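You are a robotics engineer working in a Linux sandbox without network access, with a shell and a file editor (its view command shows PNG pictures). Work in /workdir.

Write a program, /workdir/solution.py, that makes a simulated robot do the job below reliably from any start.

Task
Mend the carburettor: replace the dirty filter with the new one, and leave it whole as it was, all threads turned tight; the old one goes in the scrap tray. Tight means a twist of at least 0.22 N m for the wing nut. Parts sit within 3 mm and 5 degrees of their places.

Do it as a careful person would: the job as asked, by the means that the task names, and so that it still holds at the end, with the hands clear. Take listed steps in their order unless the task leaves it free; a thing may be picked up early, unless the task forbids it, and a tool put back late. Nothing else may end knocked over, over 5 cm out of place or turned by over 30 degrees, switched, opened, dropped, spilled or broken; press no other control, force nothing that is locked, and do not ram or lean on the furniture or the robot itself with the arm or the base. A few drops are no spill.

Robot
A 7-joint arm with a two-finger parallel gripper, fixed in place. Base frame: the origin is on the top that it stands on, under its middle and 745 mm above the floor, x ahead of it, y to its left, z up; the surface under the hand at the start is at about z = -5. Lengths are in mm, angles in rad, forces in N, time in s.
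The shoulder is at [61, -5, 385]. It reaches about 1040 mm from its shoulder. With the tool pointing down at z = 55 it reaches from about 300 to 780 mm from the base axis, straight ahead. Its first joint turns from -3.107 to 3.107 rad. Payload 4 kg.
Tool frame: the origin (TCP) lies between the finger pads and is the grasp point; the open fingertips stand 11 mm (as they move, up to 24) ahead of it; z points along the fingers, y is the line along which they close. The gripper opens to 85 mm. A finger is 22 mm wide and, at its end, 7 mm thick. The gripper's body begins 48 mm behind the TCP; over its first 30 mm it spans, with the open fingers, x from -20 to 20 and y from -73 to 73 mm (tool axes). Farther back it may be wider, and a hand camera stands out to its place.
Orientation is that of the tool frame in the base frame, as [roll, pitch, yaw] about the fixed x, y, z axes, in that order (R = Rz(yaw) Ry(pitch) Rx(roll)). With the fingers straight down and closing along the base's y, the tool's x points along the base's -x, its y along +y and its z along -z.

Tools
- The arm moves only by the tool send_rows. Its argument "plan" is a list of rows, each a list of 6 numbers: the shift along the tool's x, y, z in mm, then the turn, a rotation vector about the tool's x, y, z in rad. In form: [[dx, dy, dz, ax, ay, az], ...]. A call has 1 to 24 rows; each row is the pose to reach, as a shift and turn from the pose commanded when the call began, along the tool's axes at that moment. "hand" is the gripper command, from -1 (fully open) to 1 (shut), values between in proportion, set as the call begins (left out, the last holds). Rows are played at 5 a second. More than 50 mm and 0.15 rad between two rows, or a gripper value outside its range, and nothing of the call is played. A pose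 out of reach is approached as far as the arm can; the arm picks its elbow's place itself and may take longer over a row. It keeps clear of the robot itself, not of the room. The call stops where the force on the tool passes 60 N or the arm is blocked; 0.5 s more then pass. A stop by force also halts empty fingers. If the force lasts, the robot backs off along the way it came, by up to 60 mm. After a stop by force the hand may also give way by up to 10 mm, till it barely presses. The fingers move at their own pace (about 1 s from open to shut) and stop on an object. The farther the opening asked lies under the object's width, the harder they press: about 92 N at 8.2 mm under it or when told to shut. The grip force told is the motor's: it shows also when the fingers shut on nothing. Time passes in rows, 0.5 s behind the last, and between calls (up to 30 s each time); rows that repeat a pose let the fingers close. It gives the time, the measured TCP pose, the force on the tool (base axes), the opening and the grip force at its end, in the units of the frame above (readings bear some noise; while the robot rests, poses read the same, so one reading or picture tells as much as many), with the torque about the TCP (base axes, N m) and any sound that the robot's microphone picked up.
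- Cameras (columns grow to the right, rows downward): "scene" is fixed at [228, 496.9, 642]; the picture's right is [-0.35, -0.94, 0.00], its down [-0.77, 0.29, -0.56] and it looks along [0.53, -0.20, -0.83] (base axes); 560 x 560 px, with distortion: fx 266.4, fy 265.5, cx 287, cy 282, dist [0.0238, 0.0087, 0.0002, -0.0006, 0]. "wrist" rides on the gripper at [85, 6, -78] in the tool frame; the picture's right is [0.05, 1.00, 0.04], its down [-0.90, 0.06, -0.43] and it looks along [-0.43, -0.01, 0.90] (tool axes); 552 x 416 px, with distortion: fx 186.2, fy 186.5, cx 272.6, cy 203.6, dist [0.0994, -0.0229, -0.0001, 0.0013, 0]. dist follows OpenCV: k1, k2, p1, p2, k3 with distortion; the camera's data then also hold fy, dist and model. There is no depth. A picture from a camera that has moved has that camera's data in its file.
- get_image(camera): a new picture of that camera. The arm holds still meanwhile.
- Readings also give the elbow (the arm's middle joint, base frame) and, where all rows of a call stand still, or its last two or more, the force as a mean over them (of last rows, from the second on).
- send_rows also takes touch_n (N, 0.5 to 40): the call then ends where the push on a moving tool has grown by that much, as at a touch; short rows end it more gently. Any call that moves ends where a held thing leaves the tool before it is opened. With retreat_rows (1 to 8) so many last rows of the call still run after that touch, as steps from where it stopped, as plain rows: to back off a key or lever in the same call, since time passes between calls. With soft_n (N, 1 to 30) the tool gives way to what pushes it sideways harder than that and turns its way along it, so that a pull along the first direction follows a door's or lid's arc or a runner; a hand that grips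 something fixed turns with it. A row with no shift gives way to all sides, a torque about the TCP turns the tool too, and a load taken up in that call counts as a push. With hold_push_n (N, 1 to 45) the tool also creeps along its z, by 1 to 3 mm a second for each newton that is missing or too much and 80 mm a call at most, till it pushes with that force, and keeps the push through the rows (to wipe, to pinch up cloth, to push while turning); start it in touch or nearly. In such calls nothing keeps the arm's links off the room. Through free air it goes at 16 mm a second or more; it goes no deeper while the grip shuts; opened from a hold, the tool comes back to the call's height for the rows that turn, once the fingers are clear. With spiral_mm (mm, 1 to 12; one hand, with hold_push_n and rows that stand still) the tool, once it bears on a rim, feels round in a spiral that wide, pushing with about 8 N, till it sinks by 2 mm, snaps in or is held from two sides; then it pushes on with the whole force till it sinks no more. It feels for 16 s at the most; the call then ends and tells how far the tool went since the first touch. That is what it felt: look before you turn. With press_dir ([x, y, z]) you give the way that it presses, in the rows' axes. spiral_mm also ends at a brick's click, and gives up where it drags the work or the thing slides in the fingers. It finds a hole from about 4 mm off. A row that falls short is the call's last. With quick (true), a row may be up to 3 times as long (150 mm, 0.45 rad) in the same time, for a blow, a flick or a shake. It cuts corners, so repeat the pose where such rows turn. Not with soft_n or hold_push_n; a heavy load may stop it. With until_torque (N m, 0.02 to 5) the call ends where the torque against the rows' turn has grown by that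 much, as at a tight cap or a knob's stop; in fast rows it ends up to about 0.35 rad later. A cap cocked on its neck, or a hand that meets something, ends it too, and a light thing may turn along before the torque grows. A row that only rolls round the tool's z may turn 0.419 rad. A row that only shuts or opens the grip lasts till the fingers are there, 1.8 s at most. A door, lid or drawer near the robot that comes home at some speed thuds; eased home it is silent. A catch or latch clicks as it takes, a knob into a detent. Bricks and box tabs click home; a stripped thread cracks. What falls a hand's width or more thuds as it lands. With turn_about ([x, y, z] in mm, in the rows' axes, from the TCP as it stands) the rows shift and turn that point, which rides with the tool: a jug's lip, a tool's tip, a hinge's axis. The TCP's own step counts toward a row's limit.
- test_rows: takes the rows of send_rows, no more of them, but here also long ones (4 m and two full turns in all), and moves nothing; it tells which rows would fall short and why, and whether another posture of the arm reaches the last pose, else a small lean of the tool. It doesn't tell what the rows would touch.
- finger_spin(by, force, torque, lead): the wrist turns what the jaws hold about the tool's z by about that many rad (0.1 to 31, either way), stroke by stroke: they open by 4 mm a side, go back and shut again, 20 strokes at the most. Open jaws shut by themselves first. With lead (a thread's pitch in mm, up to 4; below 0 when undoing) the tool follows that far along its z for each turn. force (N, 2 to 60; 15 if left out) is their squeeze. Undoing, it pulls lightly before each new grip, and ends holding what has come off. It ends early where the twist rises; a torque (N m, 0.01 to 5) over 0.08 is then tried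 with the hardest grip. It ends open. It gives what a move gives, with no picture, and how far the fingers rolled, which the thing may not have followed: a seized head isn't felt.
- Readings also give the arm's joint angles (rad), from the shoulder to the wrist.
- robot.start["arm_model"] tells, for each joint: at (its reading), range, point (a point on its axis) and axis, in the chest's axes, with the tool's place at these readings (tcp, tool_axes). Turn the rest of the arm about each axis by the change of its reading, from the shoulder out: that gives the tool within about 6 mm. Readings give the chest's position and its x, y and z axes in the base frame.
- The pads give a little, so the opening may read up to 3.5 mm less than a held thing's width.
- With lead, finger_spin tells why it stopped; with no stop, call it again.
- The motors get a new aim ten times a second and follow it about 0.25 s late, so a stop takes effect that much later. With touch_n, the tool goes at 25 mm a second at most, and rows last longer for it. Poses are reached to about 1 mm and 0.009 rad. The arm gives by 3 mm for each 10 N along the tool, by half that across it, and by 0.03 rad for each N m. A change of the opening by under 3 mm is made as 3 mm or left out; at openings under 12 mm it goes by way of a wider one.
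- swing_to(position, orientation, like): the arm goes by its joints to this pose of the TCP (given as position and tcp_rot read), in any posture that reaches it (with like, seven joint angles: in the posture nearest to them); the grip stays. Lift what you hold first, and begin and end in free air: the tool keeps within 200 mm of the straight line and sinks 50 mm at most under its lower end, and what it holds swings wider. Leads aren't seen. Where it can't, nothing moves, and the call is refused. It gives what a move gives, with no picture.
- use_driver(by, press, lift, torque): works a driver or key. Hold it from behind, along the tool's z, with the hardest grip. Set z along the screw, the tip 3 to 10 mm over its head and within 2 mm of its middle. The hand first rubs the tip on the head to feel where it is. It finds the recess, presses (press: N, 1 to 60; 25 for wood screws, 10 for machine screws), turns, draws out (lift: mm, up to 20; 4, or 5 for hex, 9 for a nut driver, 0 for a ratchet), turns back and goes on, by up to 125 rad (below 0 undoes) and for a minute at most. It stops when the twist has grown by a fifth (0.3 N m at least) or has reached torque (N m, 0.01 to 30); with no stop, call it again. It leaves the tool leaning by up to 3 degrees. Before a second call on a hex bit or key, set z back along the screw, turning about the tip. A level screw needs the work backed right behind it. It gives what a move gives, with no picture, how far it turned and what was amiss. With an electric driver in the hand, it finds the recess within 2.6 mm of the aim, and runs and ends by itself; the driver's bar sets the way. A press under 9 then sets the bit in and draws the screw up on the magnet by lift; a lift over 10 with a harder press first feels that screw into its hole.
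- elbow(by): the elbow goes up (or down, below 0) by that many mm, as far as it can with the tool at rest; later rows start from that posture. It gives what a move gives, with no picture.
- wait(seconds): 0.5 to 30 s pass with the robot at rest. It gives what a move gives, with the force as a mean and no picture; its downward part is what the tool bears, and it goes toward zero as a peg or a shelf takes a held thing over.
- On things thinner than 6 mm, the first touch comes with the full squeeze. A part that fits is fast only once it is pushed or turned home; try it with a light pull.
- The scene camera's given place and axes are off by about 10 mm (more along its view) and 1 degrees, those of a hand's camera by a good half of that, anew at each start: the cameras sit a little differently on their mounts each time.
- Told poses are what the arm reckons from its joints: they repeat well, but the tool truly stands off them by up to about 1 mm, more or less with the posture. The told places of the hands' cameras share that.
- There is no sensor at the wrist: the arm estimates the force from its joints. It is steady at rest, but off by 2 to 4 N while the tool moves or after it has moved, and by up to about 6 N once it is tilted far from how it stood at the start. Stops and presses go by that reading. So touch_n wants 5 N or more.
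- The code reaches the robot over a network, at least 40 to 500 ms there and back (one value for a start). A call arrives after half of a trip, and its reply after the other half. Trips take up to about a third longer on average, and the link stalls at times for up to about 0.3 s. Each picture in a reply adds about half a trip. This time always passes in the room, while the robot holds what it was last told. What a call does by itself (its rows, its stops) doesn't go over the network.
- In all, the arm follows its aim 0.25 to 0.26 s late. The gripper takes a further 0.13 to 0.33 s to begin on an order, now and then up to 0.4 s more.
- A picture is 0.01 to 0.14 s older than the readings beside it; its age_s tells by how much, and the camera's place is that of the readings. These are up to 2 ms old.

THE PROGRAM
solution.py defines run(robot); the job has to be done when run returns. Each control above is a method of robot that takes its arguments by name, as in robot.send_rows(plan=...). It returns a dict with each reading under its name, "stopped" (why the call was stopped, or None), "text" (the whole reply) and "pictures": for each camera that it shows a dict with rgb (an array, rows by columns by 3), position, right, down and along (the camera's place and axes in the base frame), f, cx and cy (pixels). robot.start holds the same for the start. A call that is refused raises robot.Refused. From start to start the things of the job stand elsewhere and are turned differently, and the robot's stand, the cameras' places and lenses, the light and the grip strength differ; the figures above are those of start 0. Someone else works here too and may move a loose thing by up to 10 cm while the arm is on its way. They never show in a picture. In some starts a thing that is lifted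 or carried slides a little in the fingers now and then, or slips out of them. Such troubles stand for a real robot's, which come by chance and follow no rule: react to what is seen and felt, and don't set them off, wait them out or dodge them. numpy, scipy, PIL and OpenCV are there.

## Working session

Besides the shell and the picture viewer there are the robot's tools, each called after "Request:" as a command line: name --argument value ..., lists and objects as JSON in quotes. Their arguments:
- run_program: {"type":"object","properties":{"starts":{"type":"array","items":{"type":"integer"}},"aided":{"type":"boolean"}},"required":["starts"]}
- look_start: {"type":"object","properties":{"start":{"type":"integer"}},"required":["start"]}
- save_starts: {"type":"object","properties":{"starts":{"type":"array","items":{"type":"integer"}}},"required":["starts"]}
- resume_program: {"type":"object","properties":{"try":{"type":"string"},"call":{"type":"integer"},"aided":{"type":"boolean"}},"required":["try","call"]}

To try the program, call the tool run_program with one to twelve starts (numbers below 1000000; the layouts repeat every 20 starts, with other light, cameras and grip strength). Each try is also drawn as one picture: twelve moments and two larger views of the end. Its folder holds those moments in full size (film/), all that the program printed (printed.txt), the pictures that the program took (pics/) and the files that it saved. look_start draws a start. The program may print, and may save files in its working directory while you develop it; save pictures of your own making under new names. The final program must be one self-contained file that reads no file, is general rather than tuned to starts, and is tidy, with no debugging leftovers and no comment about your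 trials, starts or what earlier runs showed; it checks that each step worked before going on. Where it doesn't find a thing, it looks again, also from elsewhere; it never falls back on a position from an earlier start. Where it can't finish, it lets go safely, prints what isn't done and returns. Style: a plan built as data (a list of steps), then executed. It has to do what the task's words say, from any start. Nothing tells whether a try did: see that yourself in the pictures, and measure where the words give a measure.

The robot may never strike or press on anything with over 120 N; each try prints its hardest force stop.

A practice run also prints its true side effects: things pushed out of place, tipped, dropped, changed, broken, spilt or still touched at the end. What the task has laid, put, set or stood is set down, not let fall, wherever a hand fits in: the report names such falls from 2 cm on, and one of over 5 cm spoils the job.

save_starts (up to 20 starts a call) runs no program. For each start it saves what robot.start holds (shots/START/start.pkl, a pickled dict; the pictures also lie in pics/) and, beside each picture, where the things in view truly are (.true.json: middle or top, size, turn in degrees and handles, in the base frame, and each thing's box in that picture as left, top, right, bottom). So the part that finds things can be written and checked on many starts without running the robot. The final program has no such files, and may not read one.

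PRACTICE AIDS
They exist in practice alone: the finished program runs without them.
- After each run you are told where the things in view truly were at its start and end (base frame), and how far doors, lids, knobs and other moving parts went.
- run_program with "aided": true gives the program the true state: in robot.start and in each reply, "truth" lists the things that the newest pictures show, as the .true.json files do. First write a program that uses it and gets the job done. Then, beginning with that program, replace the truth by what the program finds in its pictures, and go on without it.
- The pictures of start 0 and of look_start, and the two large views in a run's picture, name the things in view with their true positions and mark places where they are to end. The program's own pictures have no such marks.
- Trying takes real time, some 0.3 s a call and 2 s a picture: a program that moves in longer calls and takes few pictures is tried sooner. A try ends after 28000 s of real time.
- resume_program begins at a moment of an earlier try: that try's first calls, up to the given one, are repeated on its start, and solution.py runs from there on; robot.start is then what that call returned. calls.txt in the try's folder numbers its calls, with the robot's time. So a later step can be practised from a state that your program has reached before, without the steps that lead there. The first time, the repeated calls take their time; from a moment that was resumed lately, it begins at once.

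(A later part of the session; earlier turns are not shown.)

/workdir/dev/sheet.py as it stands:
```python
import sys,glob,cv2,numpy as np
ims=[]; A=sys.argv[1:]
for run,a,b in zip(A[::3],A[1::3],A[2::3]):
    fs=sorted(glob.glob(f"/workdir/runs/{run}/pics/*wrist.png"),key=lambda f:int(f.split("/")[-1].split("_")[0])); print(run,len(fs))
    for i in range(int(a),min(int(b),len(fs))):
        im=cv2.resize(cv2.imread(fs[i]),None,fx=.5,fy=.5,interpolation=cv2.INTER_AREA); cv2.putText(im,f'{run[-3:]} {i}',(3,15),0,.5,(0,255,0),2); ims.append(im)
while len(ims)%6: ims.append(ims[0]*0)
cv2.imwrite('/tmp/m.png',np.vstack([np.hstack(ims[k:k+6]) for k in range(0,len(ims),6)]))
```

View /tmp/m.png

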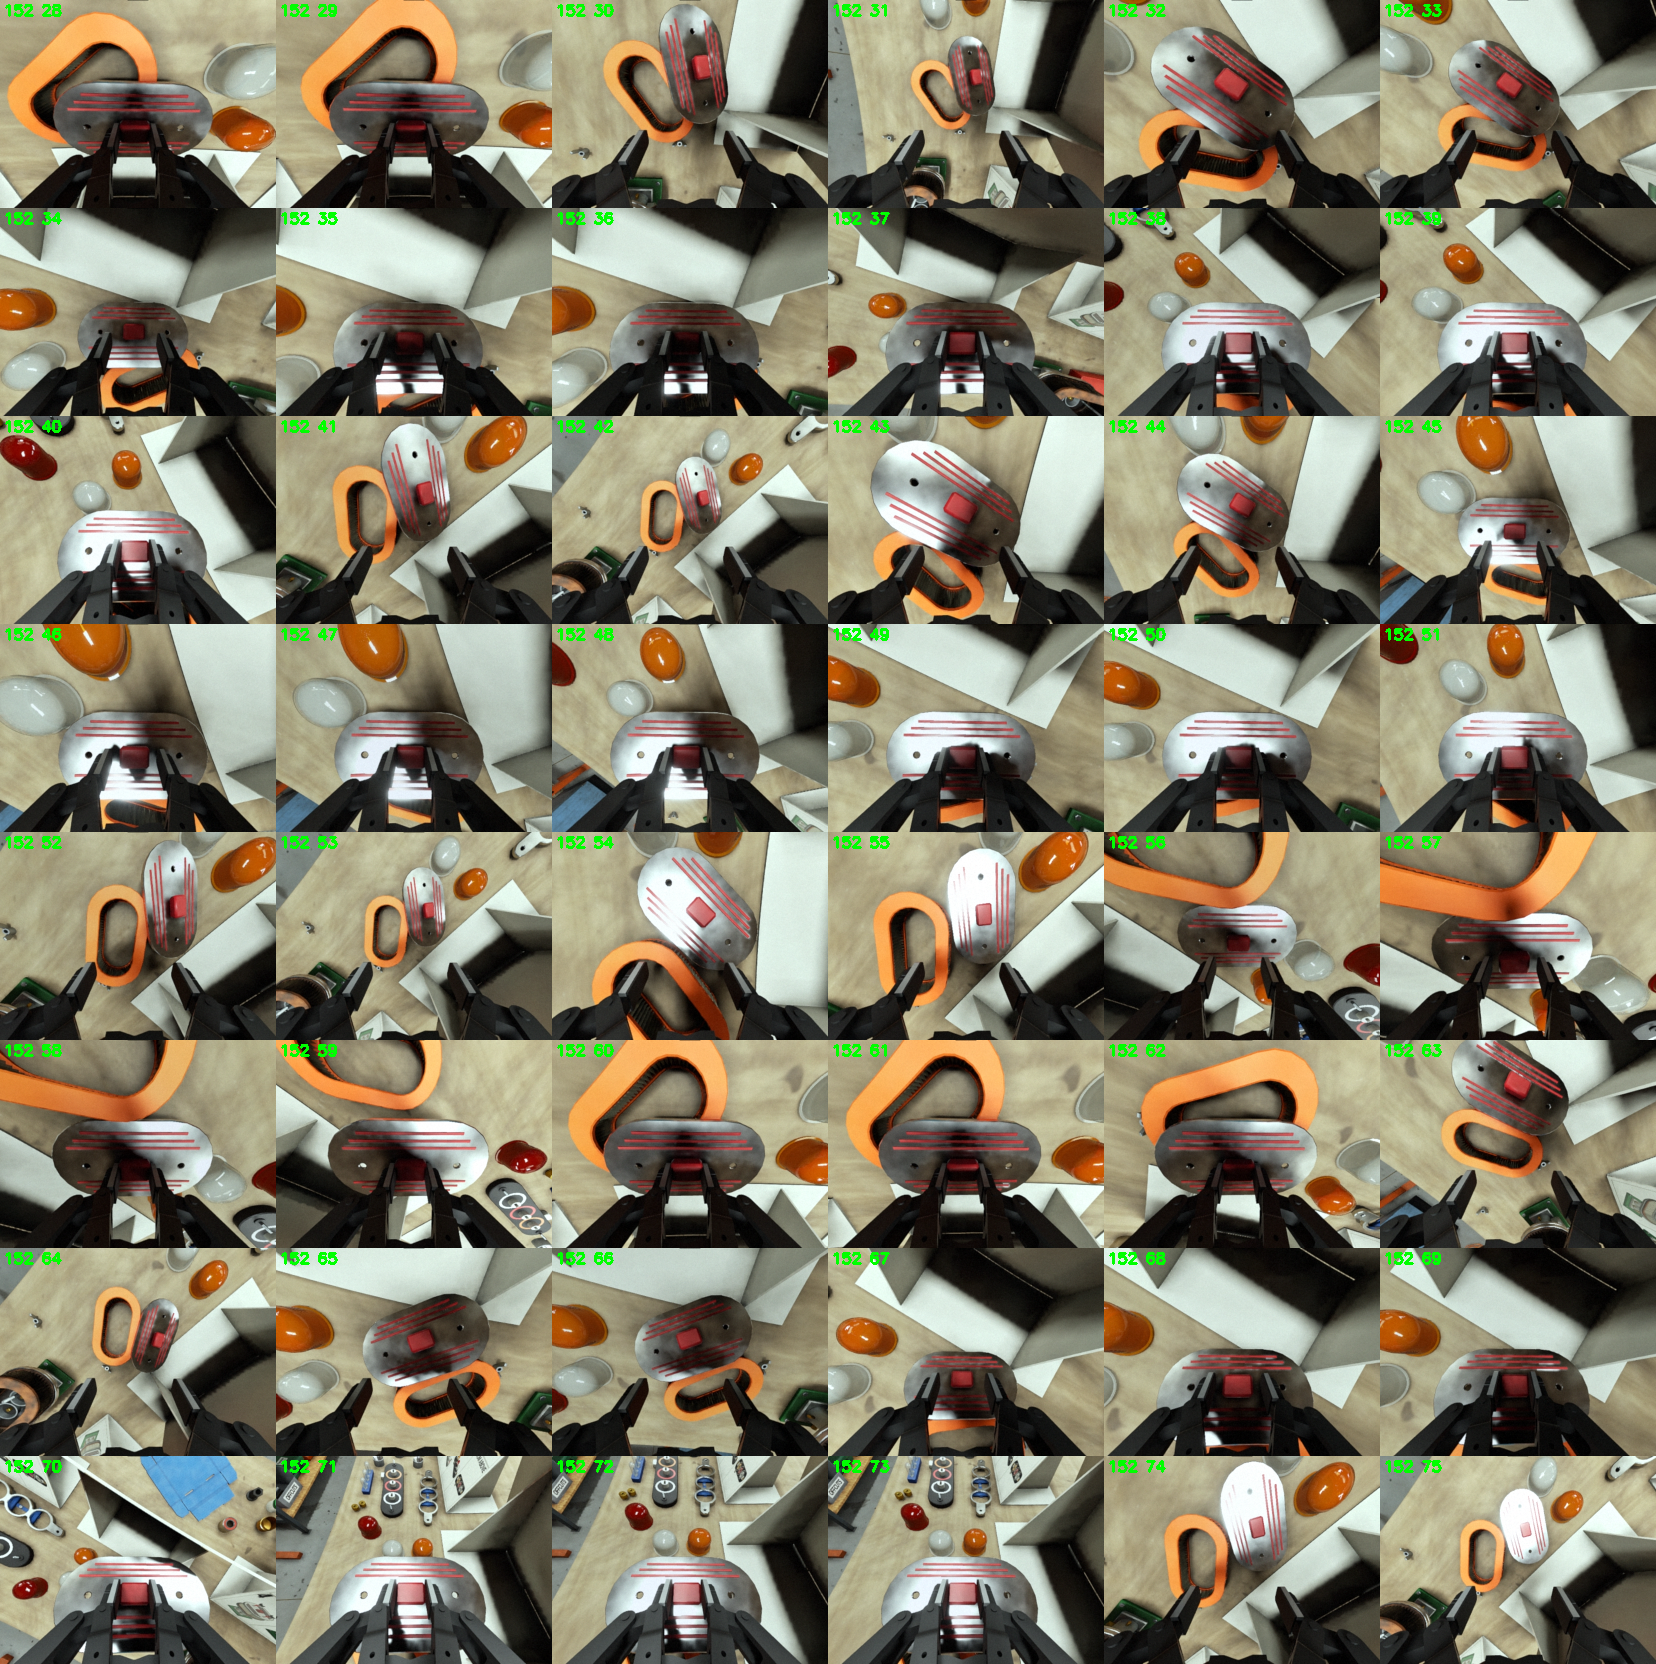

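```bash
cd /workdir && cat src/f_bench.py && sed -n 235,420p src/h_parts.py
```

```text
# ---------------------------------------------------------------------------------- the bench

def tints(rgb):
    """Warmth and pinkness of colours, whatever their brightness."""
    red, green, blue = np.moveaxis(np.log(rgb + 3), -1, 0)
    return red - blue, red + blue - 2 * green


def opened(mask, size):
    disc = cv2.getStructuringElement(cv2.MORPH_ELLIPSE, (size, size))
    return cv2.morphologyEx(mask.astype(np.uint8), cv2.MORPH_OPEN, disc) > 0


def signed_distance(mask):
    return ndimage.distance_transform_edt(mask) - ndimage.distance_transform_edt(~mask)


class Bench:
    """The bench around the carburettor: its colour, where it is bare, and what else is on it."""
    STEP, HALF = np.array([4.0, 4.0, 10.0]), np.array([600.0, 440.0, 0.0])
    LOW, TALL = 60.0, 275.0

    def __init__(self, frame):
        self.frame, self.z = frame, frame.p[2]
        self.points = frame.out(grid(*self.HALF[:2], self.STEP[0]))
        self.grey = self.warmth = self.pinkness = self.colour = None
        self.room = self.edge = self.space = None

    def learn_colour(self, views):
        around = np.abs(length(self.points - self.frame.p) - 200) < 80
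        seen = [(view.sample(self.points), view.shows(self.points)) for view in views]
        self.grey = np.percentile(tints(np.concatenate([c[s] for c, s in seen]))[0], 15)
        near = np.concatenate([c[s & around] for c, s in seen])
        warmth, pinkness = tints(near)
        warm = warmth > (self.grey + np.median(warmth)) / 2 + 0.03
        self.colour = np.median(near[warm & (pinkness < np.percentile(pinkness[warm], 20) + 0.12)],
                                axis=0)
        self.warmth, self.pinkness = tints(self.colour)

    def compare(self, rgb):
        """Warmth from 0 (grey) to 1 (wood) and beyond, and pinkness above the wood's."""
        warmth, pinkness = tints(rgb)
        return (warmth - self.grey) / (self.warmth - self.grey), pinkness - self.pinkness

    def is_wood(self, rgb):
        """Where glare makes the wood brighter, it makes it paler too."""
        (warmth, pinkness), brightness = self.compare(rgb), rgb[..., 0] / self.colour[0]
        palest = 0.62 / np.clip(brightness ** 3, 1.0, 1.8)
        return (warmth > palest) & (warmth < 2.0) & (np.abs(pinkness) < 0.2) & (brightness > 0.45)

    def is_red(self, rgb):
        warmth, pinkness = self.compare(rgb)
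        return (warmth > 0.7) & (pinkness > 0.22)

    def chart(self, views, known):
        """Chart the room on the bench, and the space above things that are not in the list.

        Small ones count as low; broad ones count as leaflet stands, which rise toward the robot.
        """
        votes = 0.0
        for view in views:
            hidden = np.any([thing.hides(view, self.points) for thing in known], axis=0)
            wood = opened(self.is_wood(view.sample(self.points, blur(view.rgb, 1.0))) | hidden, 7)
            nearness = np.exp(-length((self.points - view.camera.p)[..., :2]) / 100)
            votes += nearness * (view.shows(self.points) & ~hidden) * np.where(wood, 1, -2)
        ground = (votes > 0) | np.any([thing.outside(self.points) < 10 for thing in known], axis=0)
        labels, _ = ndimage.label(opened(ground, 7))
        ground = labels == labels[len(labels) // 2, labels.shape[1] // 2]
        outline = cv2.convexHull(np.argwhere(ground)[:, ::-1].astype(np.int32))
        inside = cv2.fillConvexPoly(np.zeros(ground.shape, np.uint8), outline, 1) > 0
        other = np.logical_or.accumulate(inside[::-1])[::-1] & ~ground & (votes < 0)
        self.edge = signed_distance(inside)[None] * self.STEP[0]
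        self.room = signed_distance(inside & ~opened(~ground, 5))[None] * self.STEP[0]

        stands = ndimage.binary_dilation(opened(other, 29), iterations=9) & other
        depth = np.cumsum(stands[::-1], axis=0)[::-1] * self.STEP[0]
        heights = np.where(stands, np.minimum(20 + 4 * depth, self.TALL),
                           opened(other, 9) * self.LOW)
        levels = np.arange(0, self.TALL + 100, self.STEP[2])[:, None, None]
        self.space = ndimage.distance_transform_edt(levels >= heights, self.STEP[::-1])

    def cells(self, points):
        return (self.frame.into(points) + self.HALF) / self.STEP

    def read(self, chart, points):
        cells = np.moveaxis(self.cells(points)[..., ::-1], -1, 0)
        return ndimage.map_coordinates(chart, cells, order=1, mode="nearest")

    def clearance(self, points):
        if self.space is None:
            return points[..., 2] - self.z - self.TALL
        return self.read(self.space, points) - 4


TRAY_HEIGHT, TRAY_FLOOR, TRAY_WALL = 30.0, 4.0, 4.0


def spot_trays(view, bench):
    """Red rectangles of a tray's size, each as the pose of its rim and its half sizes."""
    step = 2.0
    points = at_height(view.camera.p, bench.z + TRAY_HEIGHT) + grid(450, 450, step)
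    red = bench.is_red(view.sample(points, blur(view.rgb, 1.0))) & view.shows(points)
    red = opened(ndimage.binary_fill_holes(red), 13).astype(np.uint8)
    for outline in cv2.findContours(red, cv2.RETR_EXTERNAL, cv2.CHAIN_APPROX_SIMPLE)[0]:
        middle, sides, degrees = cv2.minAreaRect(outline)
        half = np.array([max(sides), min(sides)]) * step / 2 - 2.5
        rectangular = cv2.contourArea(outline) > 0.87 * np.prod(sides)
        if rectangular and 95 < half[0] < 170 and 60 < half[1] < 120:
            yaw = np.radians(degrees) + (PI / 2 if sides[1] > sides[0] else 0)
            yield flat(points[0, 0] + np.r_[middle, 0] * step, yaw), half


def match_tray(view, bench, half):
    """The pose of the rim of a tray of known size, even if something lies across it; or None."""
    def shape(points):
        return np.min(half - np.abs(points[..., :2]), axis=-1)

    below, size = Pose(at_height(view.camera.p, bench.z + TRAY_HEIGHT)), length(half) + 8
    score, pose = match_outline(view, below, shape, size, 3.0, 200, np.arange(60) * PI / 60)[0]
    _, pose = match_outline(view, pose, shape, size, 2.0, 4, np.arange(-3, 4) * 0.01)[0]
    red = bench.is_red(view.sample(pose.out(grid(*(half - 6), 6))))
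    return pose if score > 0.52 and red.mean() > 0.45 else None


                       3 + 20 * abs(lean) + 15 * skew, (hub + span) / 2,
                       30.0 + 12 * max(skew, np.sin(self.roll)), 8.0, True)

    def contrast(self, view, pose):
        """How well a nut in this pose stands out by its grey from the wood, from 0 to 1."""
        (shape, level, _), points = NUT_OUTLINES[nut_roll(pose)], grid(24, 20, 1.0)
        top = pose.p - nut_stance(nut_roll(pose), pose.scale).p + UP * level * pose.scale
        plane = flat(top, np.arctan2(*pose.rot[1::-1, 0]), pose.scale)
        warmth, pinkness = self.bench.compare(view.sample(plane.out(points)))
        wood, grey, depth = warmth > 0.6, (warmth < 0.6) & (pinkness > -0.3), shape(points)
        return max(grey[depth > 0.7].mean() + wood[np.abs(depth + 6) < 2].mean() - 1, 0.0)

    def spot(self, view, scene):
        view, scale, found = without_red(view, self.lid.pose), self.pose.scale, []
        for height, roll in product((0, LID_HEIGHT), NUT_OUTLINES):
            floor = at_height(view.camera.p, self.bench.z + height * scale)
            reach = min(0.8 * length(view.camera.p - floor), 300)
            for score, pose in match_nuts(view, floor, scale, roll, 1.0, reach):
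                step = scene.floor(at_height(pose.p, floor[2] + 15), self) - floor[2]
                on_stand = self.bench.clearance(pose.p + HERE + UP * 110)[0] < 0
                if score > (0.3 if height else 0.38) and -3 < step < 12 and not on_stand:
                    distance = length((pose.p - self.pose.p)[:2])
                    found.append((score + 0.1 * self.contrast(view, pose) - distance / 3000,
                                  pose.shifted(UP * step)))
        return best_first(found)[:4]

    def measure(self, view, guess):
        """On the bright lid it shows only faintly."""
        view = without_red(view, self.lid.pose)
        floor = guess.p - nut_stance(nut_roll(guess), guess.scale).p
        (outline, standing), *others = (match_nuts(view, floor, guess.scale, roll, 0.5, 14)[0]
                                        for roll in NUT_OUTLINES)
        bore, standing = find_bore(view, standing, 3)
        if self.at_stud(standing):
            return standing if outline > 0.32 and bore > 0.12 else None
        score, fallen = best_of(others)
        on_lid = abs(self.lid.clearance(standing.out(-UP * NUT_HUB_HEIGHT))) < 2
        enough = 0.3 if on_lid else 0.41 if self.contrast(view, fallen) > 0.6 else 0.5
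        if score > max(outline + 0.08, enough):
            return fallen
        return standing if outline > (0.3 if on_lid else max(0.4, 0.75 - bore)) else None

    def track(self, look, guess, held):
        """The fingers hide too much of it; their opening tells whether it is there."""
        return guess


# ---------------------------------------------------------------------------------- the scene

HERE = np.zeros((1, 3))


@dataclass
class Places:
    """Places for a part: one pose, the shifts that lead to each place, and the merit of each."""
    pose: Pose
    shifts: np.ndarray = field(default_factory=HERE.copy)
    merits: np.ndarray = 0.0


class Scene:
    """What stands where, and where the hand and the parts fit."""

    def __init__(self, bench, plate, things):
        self.bench, self.plate, self.things = bench, plate, [plate, *things]
        self.mishaps, self.reserved = [], []

    def clearance(self, points, ignore=None, daring=0.0):
        """The least distance of each set of points from everything.

        Things of unknown height count as lower by daring, and known ones as a little smaller.
        """
        gaps = [t.clearance(points) + daring / 18 for t in self.things if t is not ignore]
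        return np.min(gaps + [self.bench.clearance(points + UP * daring)], axis=(0, -1))

    def floor(self, point, part):
        """The level of what lies under a point, the part aside."""
        line = point - np.arange(0, point[2] - self.bench.z, 0.25)[:, None] * UP
        gaps = np.min([thing.clearance(line) for thing in self.things if thing is not part], axis=0)
        return line[gaps < 0, 2].max(initial=self.bench.z)

    def ease(self, part, grip, pose, shifts=HERE, daring=0.0):
        """The room around the hand at a part, as far as it matters; -inf where there is none.

        It counts for less where the hand has had a mishap.
        """
        tool = pose.carry(grip.tool)
        reached, room = within_reach(tool, shifts), np.zeros(len(shifts))
        forearm = np.array([[0, -back, 0.8 * back - 60] for back in (80, 160)])
        points = np.r_[tool.out(hand_points(grip.open_to)),
                       wrist_place(tool) + forearm @ self.bench.frame.rot.T]
        beyond_fingers = length(points - tool.p) > 60
        if reached.any() and points[beyond_fingers, 2].min() > self.bench.z + 14:
            room[reached] = self.clearance(points + shifts[reached, None], part, daring)
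        mishaps = sum(length((tool.p + shifts - other.p)[:, :2]) < 20 for other in self.mishaps
                      if length(turn_vector(tool.rot @ other.rot.T)) < 0.35)
        return np.where(room > 1, 10 * np.sqrt(np.clip(room, 0, 25)) - 15 * mishaps, -np.inf)

    def best_place(self, part, grip, options):
        """The best of the places for a part that is gripped like this, as (merit, pose)."""
        best = (-np.inf, None)
        for places in options:
            merits = places.merits + self.ease(part, grip, places.pose, places.shifts)
            if merits.max() > best[0]:
                best = (merits.max(), places.pose.shifted(places.shifts[merits.argmax()]))
        return best

    def handling(self, part, grips, options, daring=0.0):
        """The best of the grips and the best of the places to bring a part to, or None twice."""
        best = (-np.inf, None, None)
        for grip in grips:
            at_start = self.ease(part, grip, part.pose, daring=daring)[0] - grip.cost
            tool = part.pose.carry(grip.tool)
            hand = tool.out(hand_points(grip.open_to))
            if np.isfinite(at_start) and within_reach(tool, self.way_out(part, hand)):
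                merit, goal = self.best_place(part, grip, options)
                if at_start + merit > best[0]:
                    best = (at_start + merit, grip, goal)
        return best[1:]

    def free_places(self, part, stance, next_grips=()):
        """Places on the bare bench for a part to wait, if need be for one of these grips."""
        bench, foot, options = self.bench, part.foot(), []
        others = [thing for thing in self.things + self.reserved if thing.name != part.name]
        shifts = grid(360, 240, 12).reshape(-1, 3) @ bench.frame.rot.T
        way, reach = (length((bench.frame.p + shifts - p)[:, :2]) for p in (part.pose.p, SHOULDER))
        costs = 0.05 * way + 0.1 * np.maximum(reach - 620, 0)
        for yaw in bench.frame.yaw + np.arange(16) * PI / 8:
            pose = flat(bench.frame.p, yaw).carry(stance)
            feet = pose.out(np.r_[foot, foot[::2] * 0.6, foot[::5] * 0.2]) + shifts[:, None]
            margins = np.min([thing.outside(feet) for thing in others]
                             + [bench.read(bench.room, feet)], axis=(0, -1))
            merits = (10 * np.sqrt(np.clip(margins, 0, 60)) - costs
                      + 0.2 * np.minimum(bench.read(bench.edge, pose.p + shifts), 130))
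            merits[margins < 3] = -np.inf
            if next_grips:
                merits += np.max([self.ease(part, g, pose, shifts) - g.cost for g in next_grips], 0)
            chosen = np.argsort(-merits)[:min(np.isfinite(merits).sum(), 400)]
            if len(chosen):
                options.append(Places(pose, shifts[chosen], merits[chosen]))
        return options

    def reserve_places(self, parts):
        """Keep a free place for each of these parts in turn; tells whether all have one."""
        self.reserved = []
        for part in parts:
            grips, kept = part.usable_grips(isinstance(part, Nut)), copy(part)
            _, kept.pose = self.handling(part, grips, self.free_places(part, part.stance()))
            if kept.pose is None:
                return False
            self.reserved.append(kept)
        return True

    def way_out(self, part, points):
        """The least level shift that brings these points out from under the carburettor."""
        under = points[points[:, 2] < self.plate.span()[0]]
        for distance in range(0, 80, 4):
            shifts = np.array([toward(angle) * distance for angle in np.arange(16) * PI / 8])
            out = (self.plate.outside(under + shifts[:, None]) > 6).all(axis=1)
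            if out.any():
                return shifts[out][self.clearance(points + shifts[out, None], part).argmax()]
        raise Trouble(f"the {part.name} is caught under the carburettor")

    def vantage(self, point, height, aside, eye):
        """A pose of the open hand with its camera, as nearly as can be, so far off the point."""
        outward, best_pitch = azimuth(point), 0.25 if height > 150 else 0.0

        def offset(lift, pull):
            return aside + UP * (height + lift) - toward(outward) * pull

        def cost(choice):
            lift, pull, swing, lean = choice
            pitch = lean + np.arctan2(offset(lift, pull) @ toward(outward + swing), height + lift)
            near_rim = max(best_pitch - 0.1 - pitch, 0)
            return np.abs([lift, pull, swing, pitch - best_pitch, near_rim]) @ [1, 3, 20, 150, 1000]

        choices = product((0, 25, 50, 90, 140, 220), (-30, 0, 30, 60, 100, 150, 220, 300),
                          either_way(0.7, 3), (0.0, 0.12, 0.25, 0.4, 0.55))
        for lift, pull, swing, lean in sorted(choices, key=cost):
            camera = pointing_down(point + offset(lift, pull), outward + swing, lean)
            tool = replace(camera, p=camera.out(-eye))
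            if within_reach(tool) and self.clearance(tool.out(hand_points(WIDE_OPEN))) > 18:
                return tool
        raise Trouble("there is no place to look from")
```

```bash
cd /workdir && python3 dev/sheet.py 049_start152 9 33 049_start157 9 21
```

```text
049_start152 112
049_start157 70
```

View /tmp/m.png

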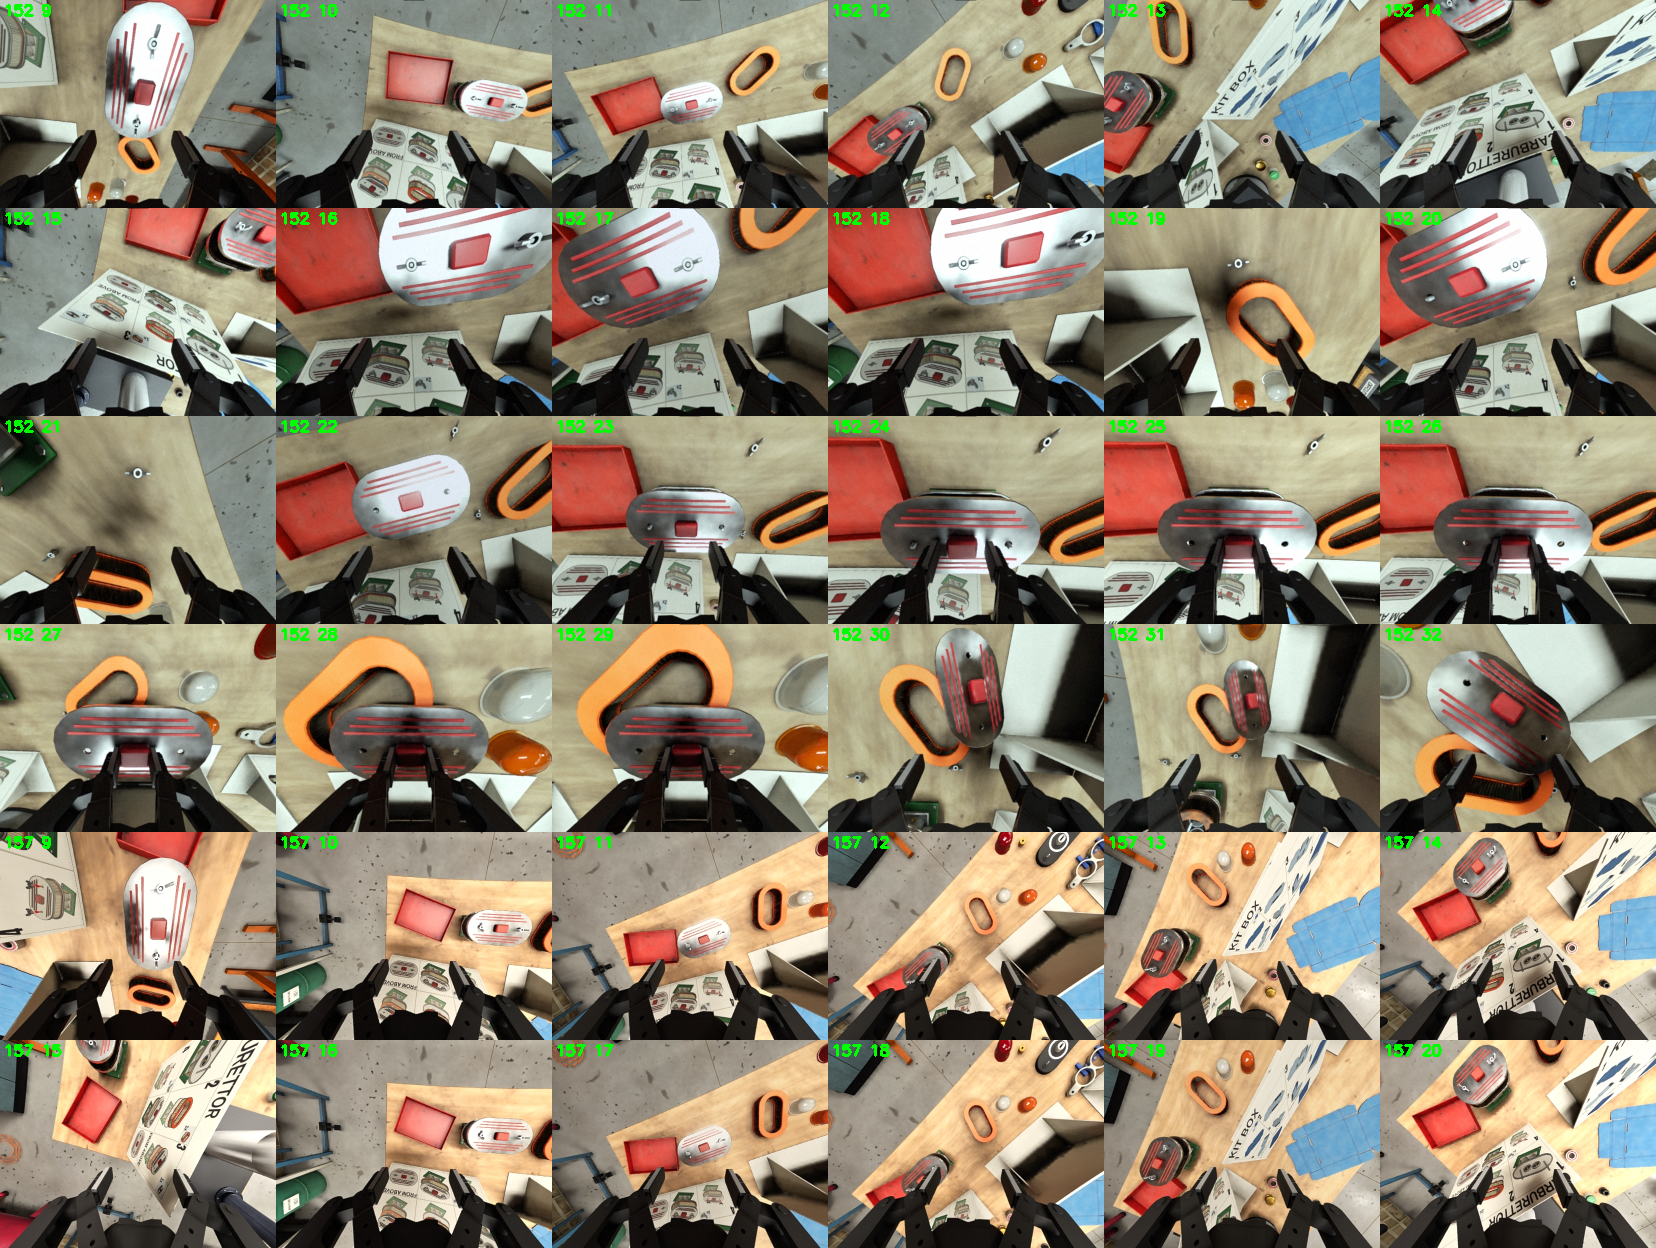

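```bash
cd /workdir && sed -n 1,235p src/h_parts.py; cat src/e_ring.py; cat dev/build.sh; cat dev/replay.py; cat dev/ed.py
```

```text
# ---------------------------------------------------------------------------------- things

LEANS, ODD_LEANS = (0.0, 0.15, 0.3, 0.45, 0.6), (-0.15, -0.07, 0.07, 0.22, 0.7, 0.8, 0.9)
ALONG_PADS = np.array([10, 0, 5, 0, 0.1, 0, 0])


@dataclass(eq=False)
class Thing:
    """Something to keep clear of: a prism with rounded corners, hollow if it has a wall."""
    name: str
    pose: Pose
    half: tuple
    radius: float
    above: float = 0.0
    below: float = 0.0
    wall: float = np.inf
    bottom: float = -np.inf

    def outside(self, points):
        """Level distance from its outline."""
        pose = self.pose
        beyond = np.abs(flat(pose.p, pose.yaw, pose.scale).into(points)[..., :2]) - self.half
        core = length(np.maximum(beyond, 0)) + np.minimum(beyond.max(axis=-1), 0)
        return (core - self.radius) * pose.scale

    def span(self):
        """Its lowest and its highest level."""
        slant = np.sin(self.pose.tilt) * (self.half[0] + self.radius)
        extent = np.cos(self.pose.tilt) * np.array([-self.below, self.above]) + [-slant, slant]
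        return self.pose.p[2] + extent * self.pose.scale

    def clearance(self, points):
        gap, z, (low, high) = self.outside(points), points[..., 2], self.span()
        hollow = np.minimum(-gap - self.wall * self.pose.scale, z - low - self.bottom)
        return np.max([gap, hollow, z - high, low - z], axis=0)

    def hides(self, view, points):
        """Whether it stands between the camera and these points."""
        return np.any([(self.outside(view.onto_level(points, z)) < 4) & (points[..., 2] < z + 6)
                       for z in np.linspace(*self.span(), 3)], axis=0)

    def foot(self):
        return oval(self.half[0], self.radius, 20)[0] - UP * self.below


@dataclass(frozen=True)
class Grip:
    """The tool's pose in a part's axes; a rough grip will do to shift a part, not to fit it."""
    tool: Pose
    cost: float
    width: float
    open_to: float
    shut_to: float = 0.0
    rough: bool = False


class Part(Thing):
    """A thing to be handled.

    grips() gives the ways to hold it, spot() its rough poses in a whole picture, measure() its
    exact pose from above, and track() its pose at the fingers, be they open or shut on it.
    """
    view_height = hover = None

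    def usable_grips(self, exact):
        return [grip for grip in self.grips() if not (exact and grip.rough)]

    def haunts(self, scene):
        """The poses in which to look for it first."""
        return [self.pose]

    def stance(self):
        """Its pose at rest on a floor at the origin."""
        return Pose(UP * self.below * self.pose.scale, scale=self.pose.scale)


class Lid(Part):
    view_height, hover = 170.0, 16.0

    def __init__(self, pose):
        super().__init__("lid", pose, (LID_SPINE, 0), LID_RADIUS, 0.0, LID_SKIRT)

    def clearance(self, points):
        knob = Thing("knob", self.pose, KNOB_HALF, 0.0, KNOB_HEIGHT)
        covered = Thing("what it covers", self.pose, self.half, self.radius, 0.0, RING_HEIGHT)
        return np.minimum(covered.clearance(points), knob.clearance(points))

    def grips(self):
        for quarter, lean in product(range(4), LEANS + ODD_LEANS):
            lengthwise, odd = quarter % 2 == 0, lean in ODD_LEANS
            width = 2 * KNOB_HALF[int(lengthwise)] * self.pose.scale
            yield Grip(pads_on(UP * 10.5, 8.0, quarter * PI / 2, lean, width),
                       40 * abs(lean) + 12 * (lengthwise + odd), width, width + 19, rough=odd)

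    def spot(self, view, scene):
        for height in (LID_SKIRT, LID_HEIGHT / 2, LID_HEIGHT):
            score, pose = spot_lid(view, scene.bench.z + height, self.pose.scale)
            if score > 0.4:
                yield pose

    @staticmethod
    def first_fit(view, guess, axes, enough):
        for tip, axis in product(either_way(0.125, 6), axes):
            score, pose = match_stripes(view, guess.turned(axis * tip), 15,
                                        either_way(0.02, 3), (0.94, 0.97, 1.0, 1.03, 1.06))
            if score > 0.33:
                pose, marks = fit_lid(view, pose, freedom(10, 10, 0.1, 0.1))
                agreeing = np.abs(marks.misses(pose)) < 1
                ends = agreeing & (np.abs(marks.tangents[:, 1]) > 0.5)
                least = max(20, 0.88 * len(agreeing), enough * marks.sought)
                if agreeing.sum() > least and ends.sum() > 2:
                    return pose
        return None

    def measure(self, view, guess):
        return self.first_fit(view, guess, guess.rot.T[:2], 0.75)

    def track(self, look, guess, held):
        """Where glare hides its stripes, its knob has to be where it was."""
        view = look()
        pose = self.first_fit(view, guess, view.tool.rot.T[1:2], 0.55)
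        return pose or (guess if shows_knob(view, guess) else None)


class Filter(Part):
    view_height, hover = 180.0, 14.0

    def __init__(self, name, pose, new):
        super().__init__(name, pose, (RING_SPINE, 0), RING_OUTER, 2.0, RING_HEIGHT,
                         RING_OUTER - RING_INNER)
        self.new = new

    def grips(self):
        width = self.wall * self.pose.scale
        for side, slant, way, lean in product((1, -1), either_way(0.5, 2), (1, -1), LEANS):
            outward = side * PI / 2 - side * slant
            wall = toward(outward) * RING_MIDDLE + [np.sign(slant) * RING_SPINE, 0, 0]
            yield Grip(pointing_down(wall * self.pose.scale, outward + way * PI / 2, lean),
                       40 * lean + 25 * abs(slant), width, width + 14, width - 7, bool(slant))

    def has_colour(self, view, pose, bench):
        """Both filters are of a warm colour: the new one brighter than wood, the old one not."""
        colours = view.sample(pose.out(oval(RING_SPINE, RING_MIDDLE, 60)[0]))
        bright = np.median(colours[:, 0]) > bench.colour[0] * 1.07
        return np.mean(bench.compare(colours)[0] > 0.8) > 0.6 and bright == self.new

    def matches(self, view, bench, free):
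        """Rings of its colour in a picture, each with the share of its outline that agrees."""
        for height in (RING_HEIGHT, (RING_HEIGHT + LID_HEIGHT) / 2, LID_HEIGHT):
            z = bench.z + height * self.pose.scale
            below = flat(at_height(view.camera.p, z), 0.0, self.pose.scale)
            if view.camera.p[2] - z > 120:
                found = match_outline(view, below, ring_shape, 100, 2.5,
                                      0.9 * (view.camera.p[2] - z), np.arange(30) * PI / 30)
                for rough in [p for _, p in found if self.has_colour(view, p, bench)][:1]:
                    share, pose = fit_ring(view, rough, free)
                    if share > 0.45 and self.has_colour(view, pose, bench):
                        yield share, pose

    def spot(self, view, scene):
        return best_first(self.matches(view, scene.bench, freedom(10, 10, 0.1, 0.1)))

    @staticmethod
    def best_fit(view, guesses, enough, free, **options):
        fits = []
        for guess in guesses:
            fits.append(fit_ring(view, guess, free, **options))
            if fits[-1][0] > 0.8:
                break
        share, pose = best_of(fits)
        return pose if share > enough else None

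    def measure(self, view, guess):
        guesses = (guess.turned(guess.rot @ [roll, pitch, 0])
                   for roll, pitch in product(either_way(0.2, 2), repeat=2))
        pose = self.best_fit(view, guesses, 0.7, freedom(10, 10, 0.1, 0.1))
        if pose and pose.tilt < 0.08:
            _, pose = fit_ring(view, flat(pose.p, pose.yaw, pose.scale), freedom(10, 10, 0, 0.1))
        return pose

    def track(self, look, guess, held):
        view = look()
        if not held:
            return self.best_fit(view, [guess], 0.6, freedom(10, 0, 0, 0.01), fewest=26)
        tool = view.tool
        guesses = (guess.turned(tool.rot[:, 1] * pitch, tool.out([0, 0, 15]))
                   .shifted(tool.rot @ [slide, 0, sag])
                   for pitch, slide, sag in product(either_way(0.15, 5), either_way(9, 2), (0, 8)))
        return self.best_fit(view, guesses, 0.6, ALONG_PADS, frame=tool, fewest=30)


class Nut(Part):
    view_height, hover = 125.0, 12.0

    def __init__(self, name, pose, lid, bench):
        super().__init__(name, pose, (0, 0), NUT_REACH, NUT_WING_RISE, NUT_HUB_HEIGHT)
        self.lid, self.bench = lid, bench
        self.stud, self.run_out, self.missed = pose.p, 0.0, False

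    @property
    def roll(self):
        return nut_roll(self.pose)

    def at_stud(self, pose):
        return length((pose.p - self.stud) * [1, 1, 0.1]) < 3.5 and nut_roll(pose) == UPRIGHT

    def on_thread(self, yaw):
        return flat(self.stud + UP * self.run_out, yaw, self.pose.scale)

    def stance(self):
        return nut_stance(self.roll, self.pose.scale)

    def haunts(self, scene):
        """Right under where it was last, and on its stud unless the fingers missed it there."""
        floor = Pose(at_height(self.pose.p, scene.floor(self.pose.p, self)))
        poses = [] if self.at_stud(self.pose) else [floor.carry(self.stance())]
        missed, self.missed = self.missed, False
        return poses if missed else poses + [self.on_thread(0.0)]

    def grips(self):
        """Across its hub if it stands, else from wing tip to wing tip; or roughly, anyhow."""
        hub, span = 2 * self.pose.scale * np.array([NUT_HUB_RADIUS, NUT_REACH])
        rest = self.stance()
        if self.roll == UPRIGHT:
            for yaw in (0.0, PI):
                yield Grip(pointing_down(UP * NUT_GRIP_HEIGHT, yaw).seen_from(rest), 0.0, hub, 30.0)
        else:
            tips = at_height(rest.out(UP * NUT_TIP_RISE), 1.2)
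            for lean in (-0.62, -0.5, -0.35, 0.55, 0.7, 0.85):
                tool = pads_on(tips, 2.0, np.copysign(PI / 2, lean), lean, span)
                yield Grip(tool.seen_from(rest), 0.0, span - 3, span + 12, span - 8)
        for yaw, lean in product(np.arange(12) * PI / 6, (0.0, 0.3, -0.3, 0.55, 0.75)):
            skew = abs(np.sin(yaw))
            yield Grip(pads_on(UP * 6.5, 5.0, yaw, lean, hub).seen_from(rest),
                       3 + 20 * abs(lean) + 15 * skew, (hub + span) / 2,
# ---------------------------------------------------------------------------------- filters
# A filter's origin is the middle of its top face, with x along its length.

RING_SPINE, RING_OUTER, RING_INNER, RING_HEIGHT = 38.5, 51.5, 31.5, 41.0
RING_MIDDLE = (RING_OUTER + RING_INNER) / 2


def ring_shape(points):
    return RING_OUTER - RING_MIDDLE - np.abs(spine_distance(points, RING_SPINE) - RING_MIDDLE)


def ring_marks(view, pose, reach):
    """Measure the edges of a filter's top face close to where the pose puts them."""
    outer, outward = oval(RING_SPINE, RING_OUTER, 60)
    inner, inward = oval(RING_SPINE, RING_INNER, 40)
    points, normals = np.r_[outer, inner], np.r_[outward, -inward]
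    offsets = np.arange(-9.0, reach + 1.1, 0.5)
    colours, in_sight = profiles(view, pose, points, normals, offsets)
    slopes = length(ndimage.gaussian_filter1d(np.log(colours + 15), 1.0, axis=1, order=1,
                                              mode="nearest"))
    edges = (slopes == ndimage.maximum_filter1d(slopes, 3)) & (np.abs(offsets) <= reach)
    nearest = np.argmax(edges * slopes / (slopes + 0.04) * np.exp(-(offsets / reach) ** 2 / 2), 1)
    around = np.abs(offsets - offsets[nearest, None]) < 1
    shifts, steepness = peak_places(slopes * around, offsets)
    roughness = np.max(slopes * (offsets < shifts[:, None] - 3.5), axis=1)
    return Marks.seen(view, pose, points, normals, shifts, in_sight,
                      steepness > np.maximum(roughness, 0.03))


def fit_ring(view, pose, free, frame=None, fewest=40):
    """Refine a filter's pose; gives the share of its outline that agrees, and the pose.

    The share is of the marks in sight, but of no fewer than fewest.
    """
    for reach in (7, 5, 3, 4):
        marks = ring_marks(view, pose, reach)
        pose, _ = adjust(pose, [marks], free, frame=frame)
    eye = pose.into(view.camera.p)
    agreeing = np.sum(np.abs(marks.misses(pose)) < 1.3 * view.lens[0, 0] / length(eye))
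    return agreeing / max(marks.sought, fewest) * (eye[2] > 0.3 * length(eye)), pose


#!/bin/bash
cd /workdir
if [ "$1" = final ]; then cat src/*.py > solution.py; else cat src/*.py dev/hook.py "$@" > solution.py; fi
python3 -c "import solution"; rm -rf __pycache__
import sys; sys.path.insert(0,'/workdir/dev')
from data import *
import json
def views_of(run,mount=np.zeros(6)):
    st=pickle.load(open('/workdir/shots/%s/start.pkl'%run.split('start')[1],'rb'))
    tool=Pose(np.array(st['position'],float),Rotation.from_euler('xyz',st['tcp_rot']).as_matrix())
    rel=tool.seen_from(View(st['pictures']['wrist'],tool,85,np.zeros(6)).told)
    fs=sorted(glob.glob(f'/workdir/runs/{run}/pics/*wrist.png'),key=lambda f:int(f.split("/")[-1].split("_")[0]))
    def get(i,mount=mount):
        p=json.load(open(fs[i][:-3]+'json')); p['rgb']=cv2.imread(fs[i])[...,::-1]
        return View(p,View(p,tool,85,np.zeros(6)).told.carry(rel),85,mount)
    return st,get
def rebuild(run,lidz,first=1):
    st,get=views_of(run)
    class Rb: start=st; Refused=Exception
    j=Job(Rb); a=j.arm; k=[first]
    def look(): k[0]+=1; return get(k[0]-1,a.mount)
    def feel(z,f=0): a.tool=a.tool.raised_to(lidz-3.3+KNOB_HEIGHT*j.seat.scale+tip_reach(14.)); return True
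    a.look=look; a.feel=feel
    a.move=a.glide=a.unwind=a.set_opening=lambda *x,**y:None
    j.look_at=lambda *x,**y:look()
    for e in PLAN[:4]: e[1](j)
    for n in ('look','feel','move','glide','unwind','set_opening'): del a.__dict__[n]
    del j.look_at; a.robot=None
    pickle.dump(j,open(f'/workdir/runs/{run}/job_0.pkl','wb'))
    print(k,j.seat.p,j.seat.scale,a.mount,j.scene.bench.z,[n.stud for n in j.nuts])
    return j
if __name__=='__main__': rebuild(sys.argv[1],float(sys.argv[2]))
def sub(f,a,b):
    f='/workdir/src/'+f; s=open(f).read(); assert s.count(a)==1,(f,a,s.count(a)); open(f,'w').write(s.replace(a,b))
def between(f,a,b,new):
    f='/workdir/src/'+f; s=open(f).read(); i=s.index(a); j=s.index(b,i+1) if b else len(s); open(f,'w').write(s[:i]+new+s[j:])
```

Request:
save_starts --starts '[151,152,153,154,155,156,157,158,159,162,164,166]'

```text
shots/151: start.pkl, pics/000_scene.true.json, pics/000_wrist.true.json
shots/152: start.pkl, pics/000_scene.true.json, pics/000_wrist.true.json
shots/153: start.pkl, pics/000_scene.true.json, pics/000_wrist.true.json
shots/154: start.pkl, pics/000_scene.true.json, pics/000_wrist.true.json
shots/155: start.pkl, pics/000_scene.true.json, pics/000_wrist.true.json
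shots/156: start.pkl, pics/000_scene.true.json, pics/000_wrist.true.json
shots/157: start.pkl, pics/000_scene.true.json, pics/000_wrist.true.json
shots/158: start.pkl, pics/000_scene.true.json, pics/000_wrist.true.json
shots/159: start.pkl, pics/000_scene.true.json, pics/000_wrist.true.json
shots/162: start.pkl, pics/000_scene.true.json, pics/000_wrist.true.json
shots/164: start.pkl, pics/000_scene.true.json, pics/000_wrist.true.json
shots/166: start.pkl, pics/000_scene.true.json, pics/000_wrist.true.json
```

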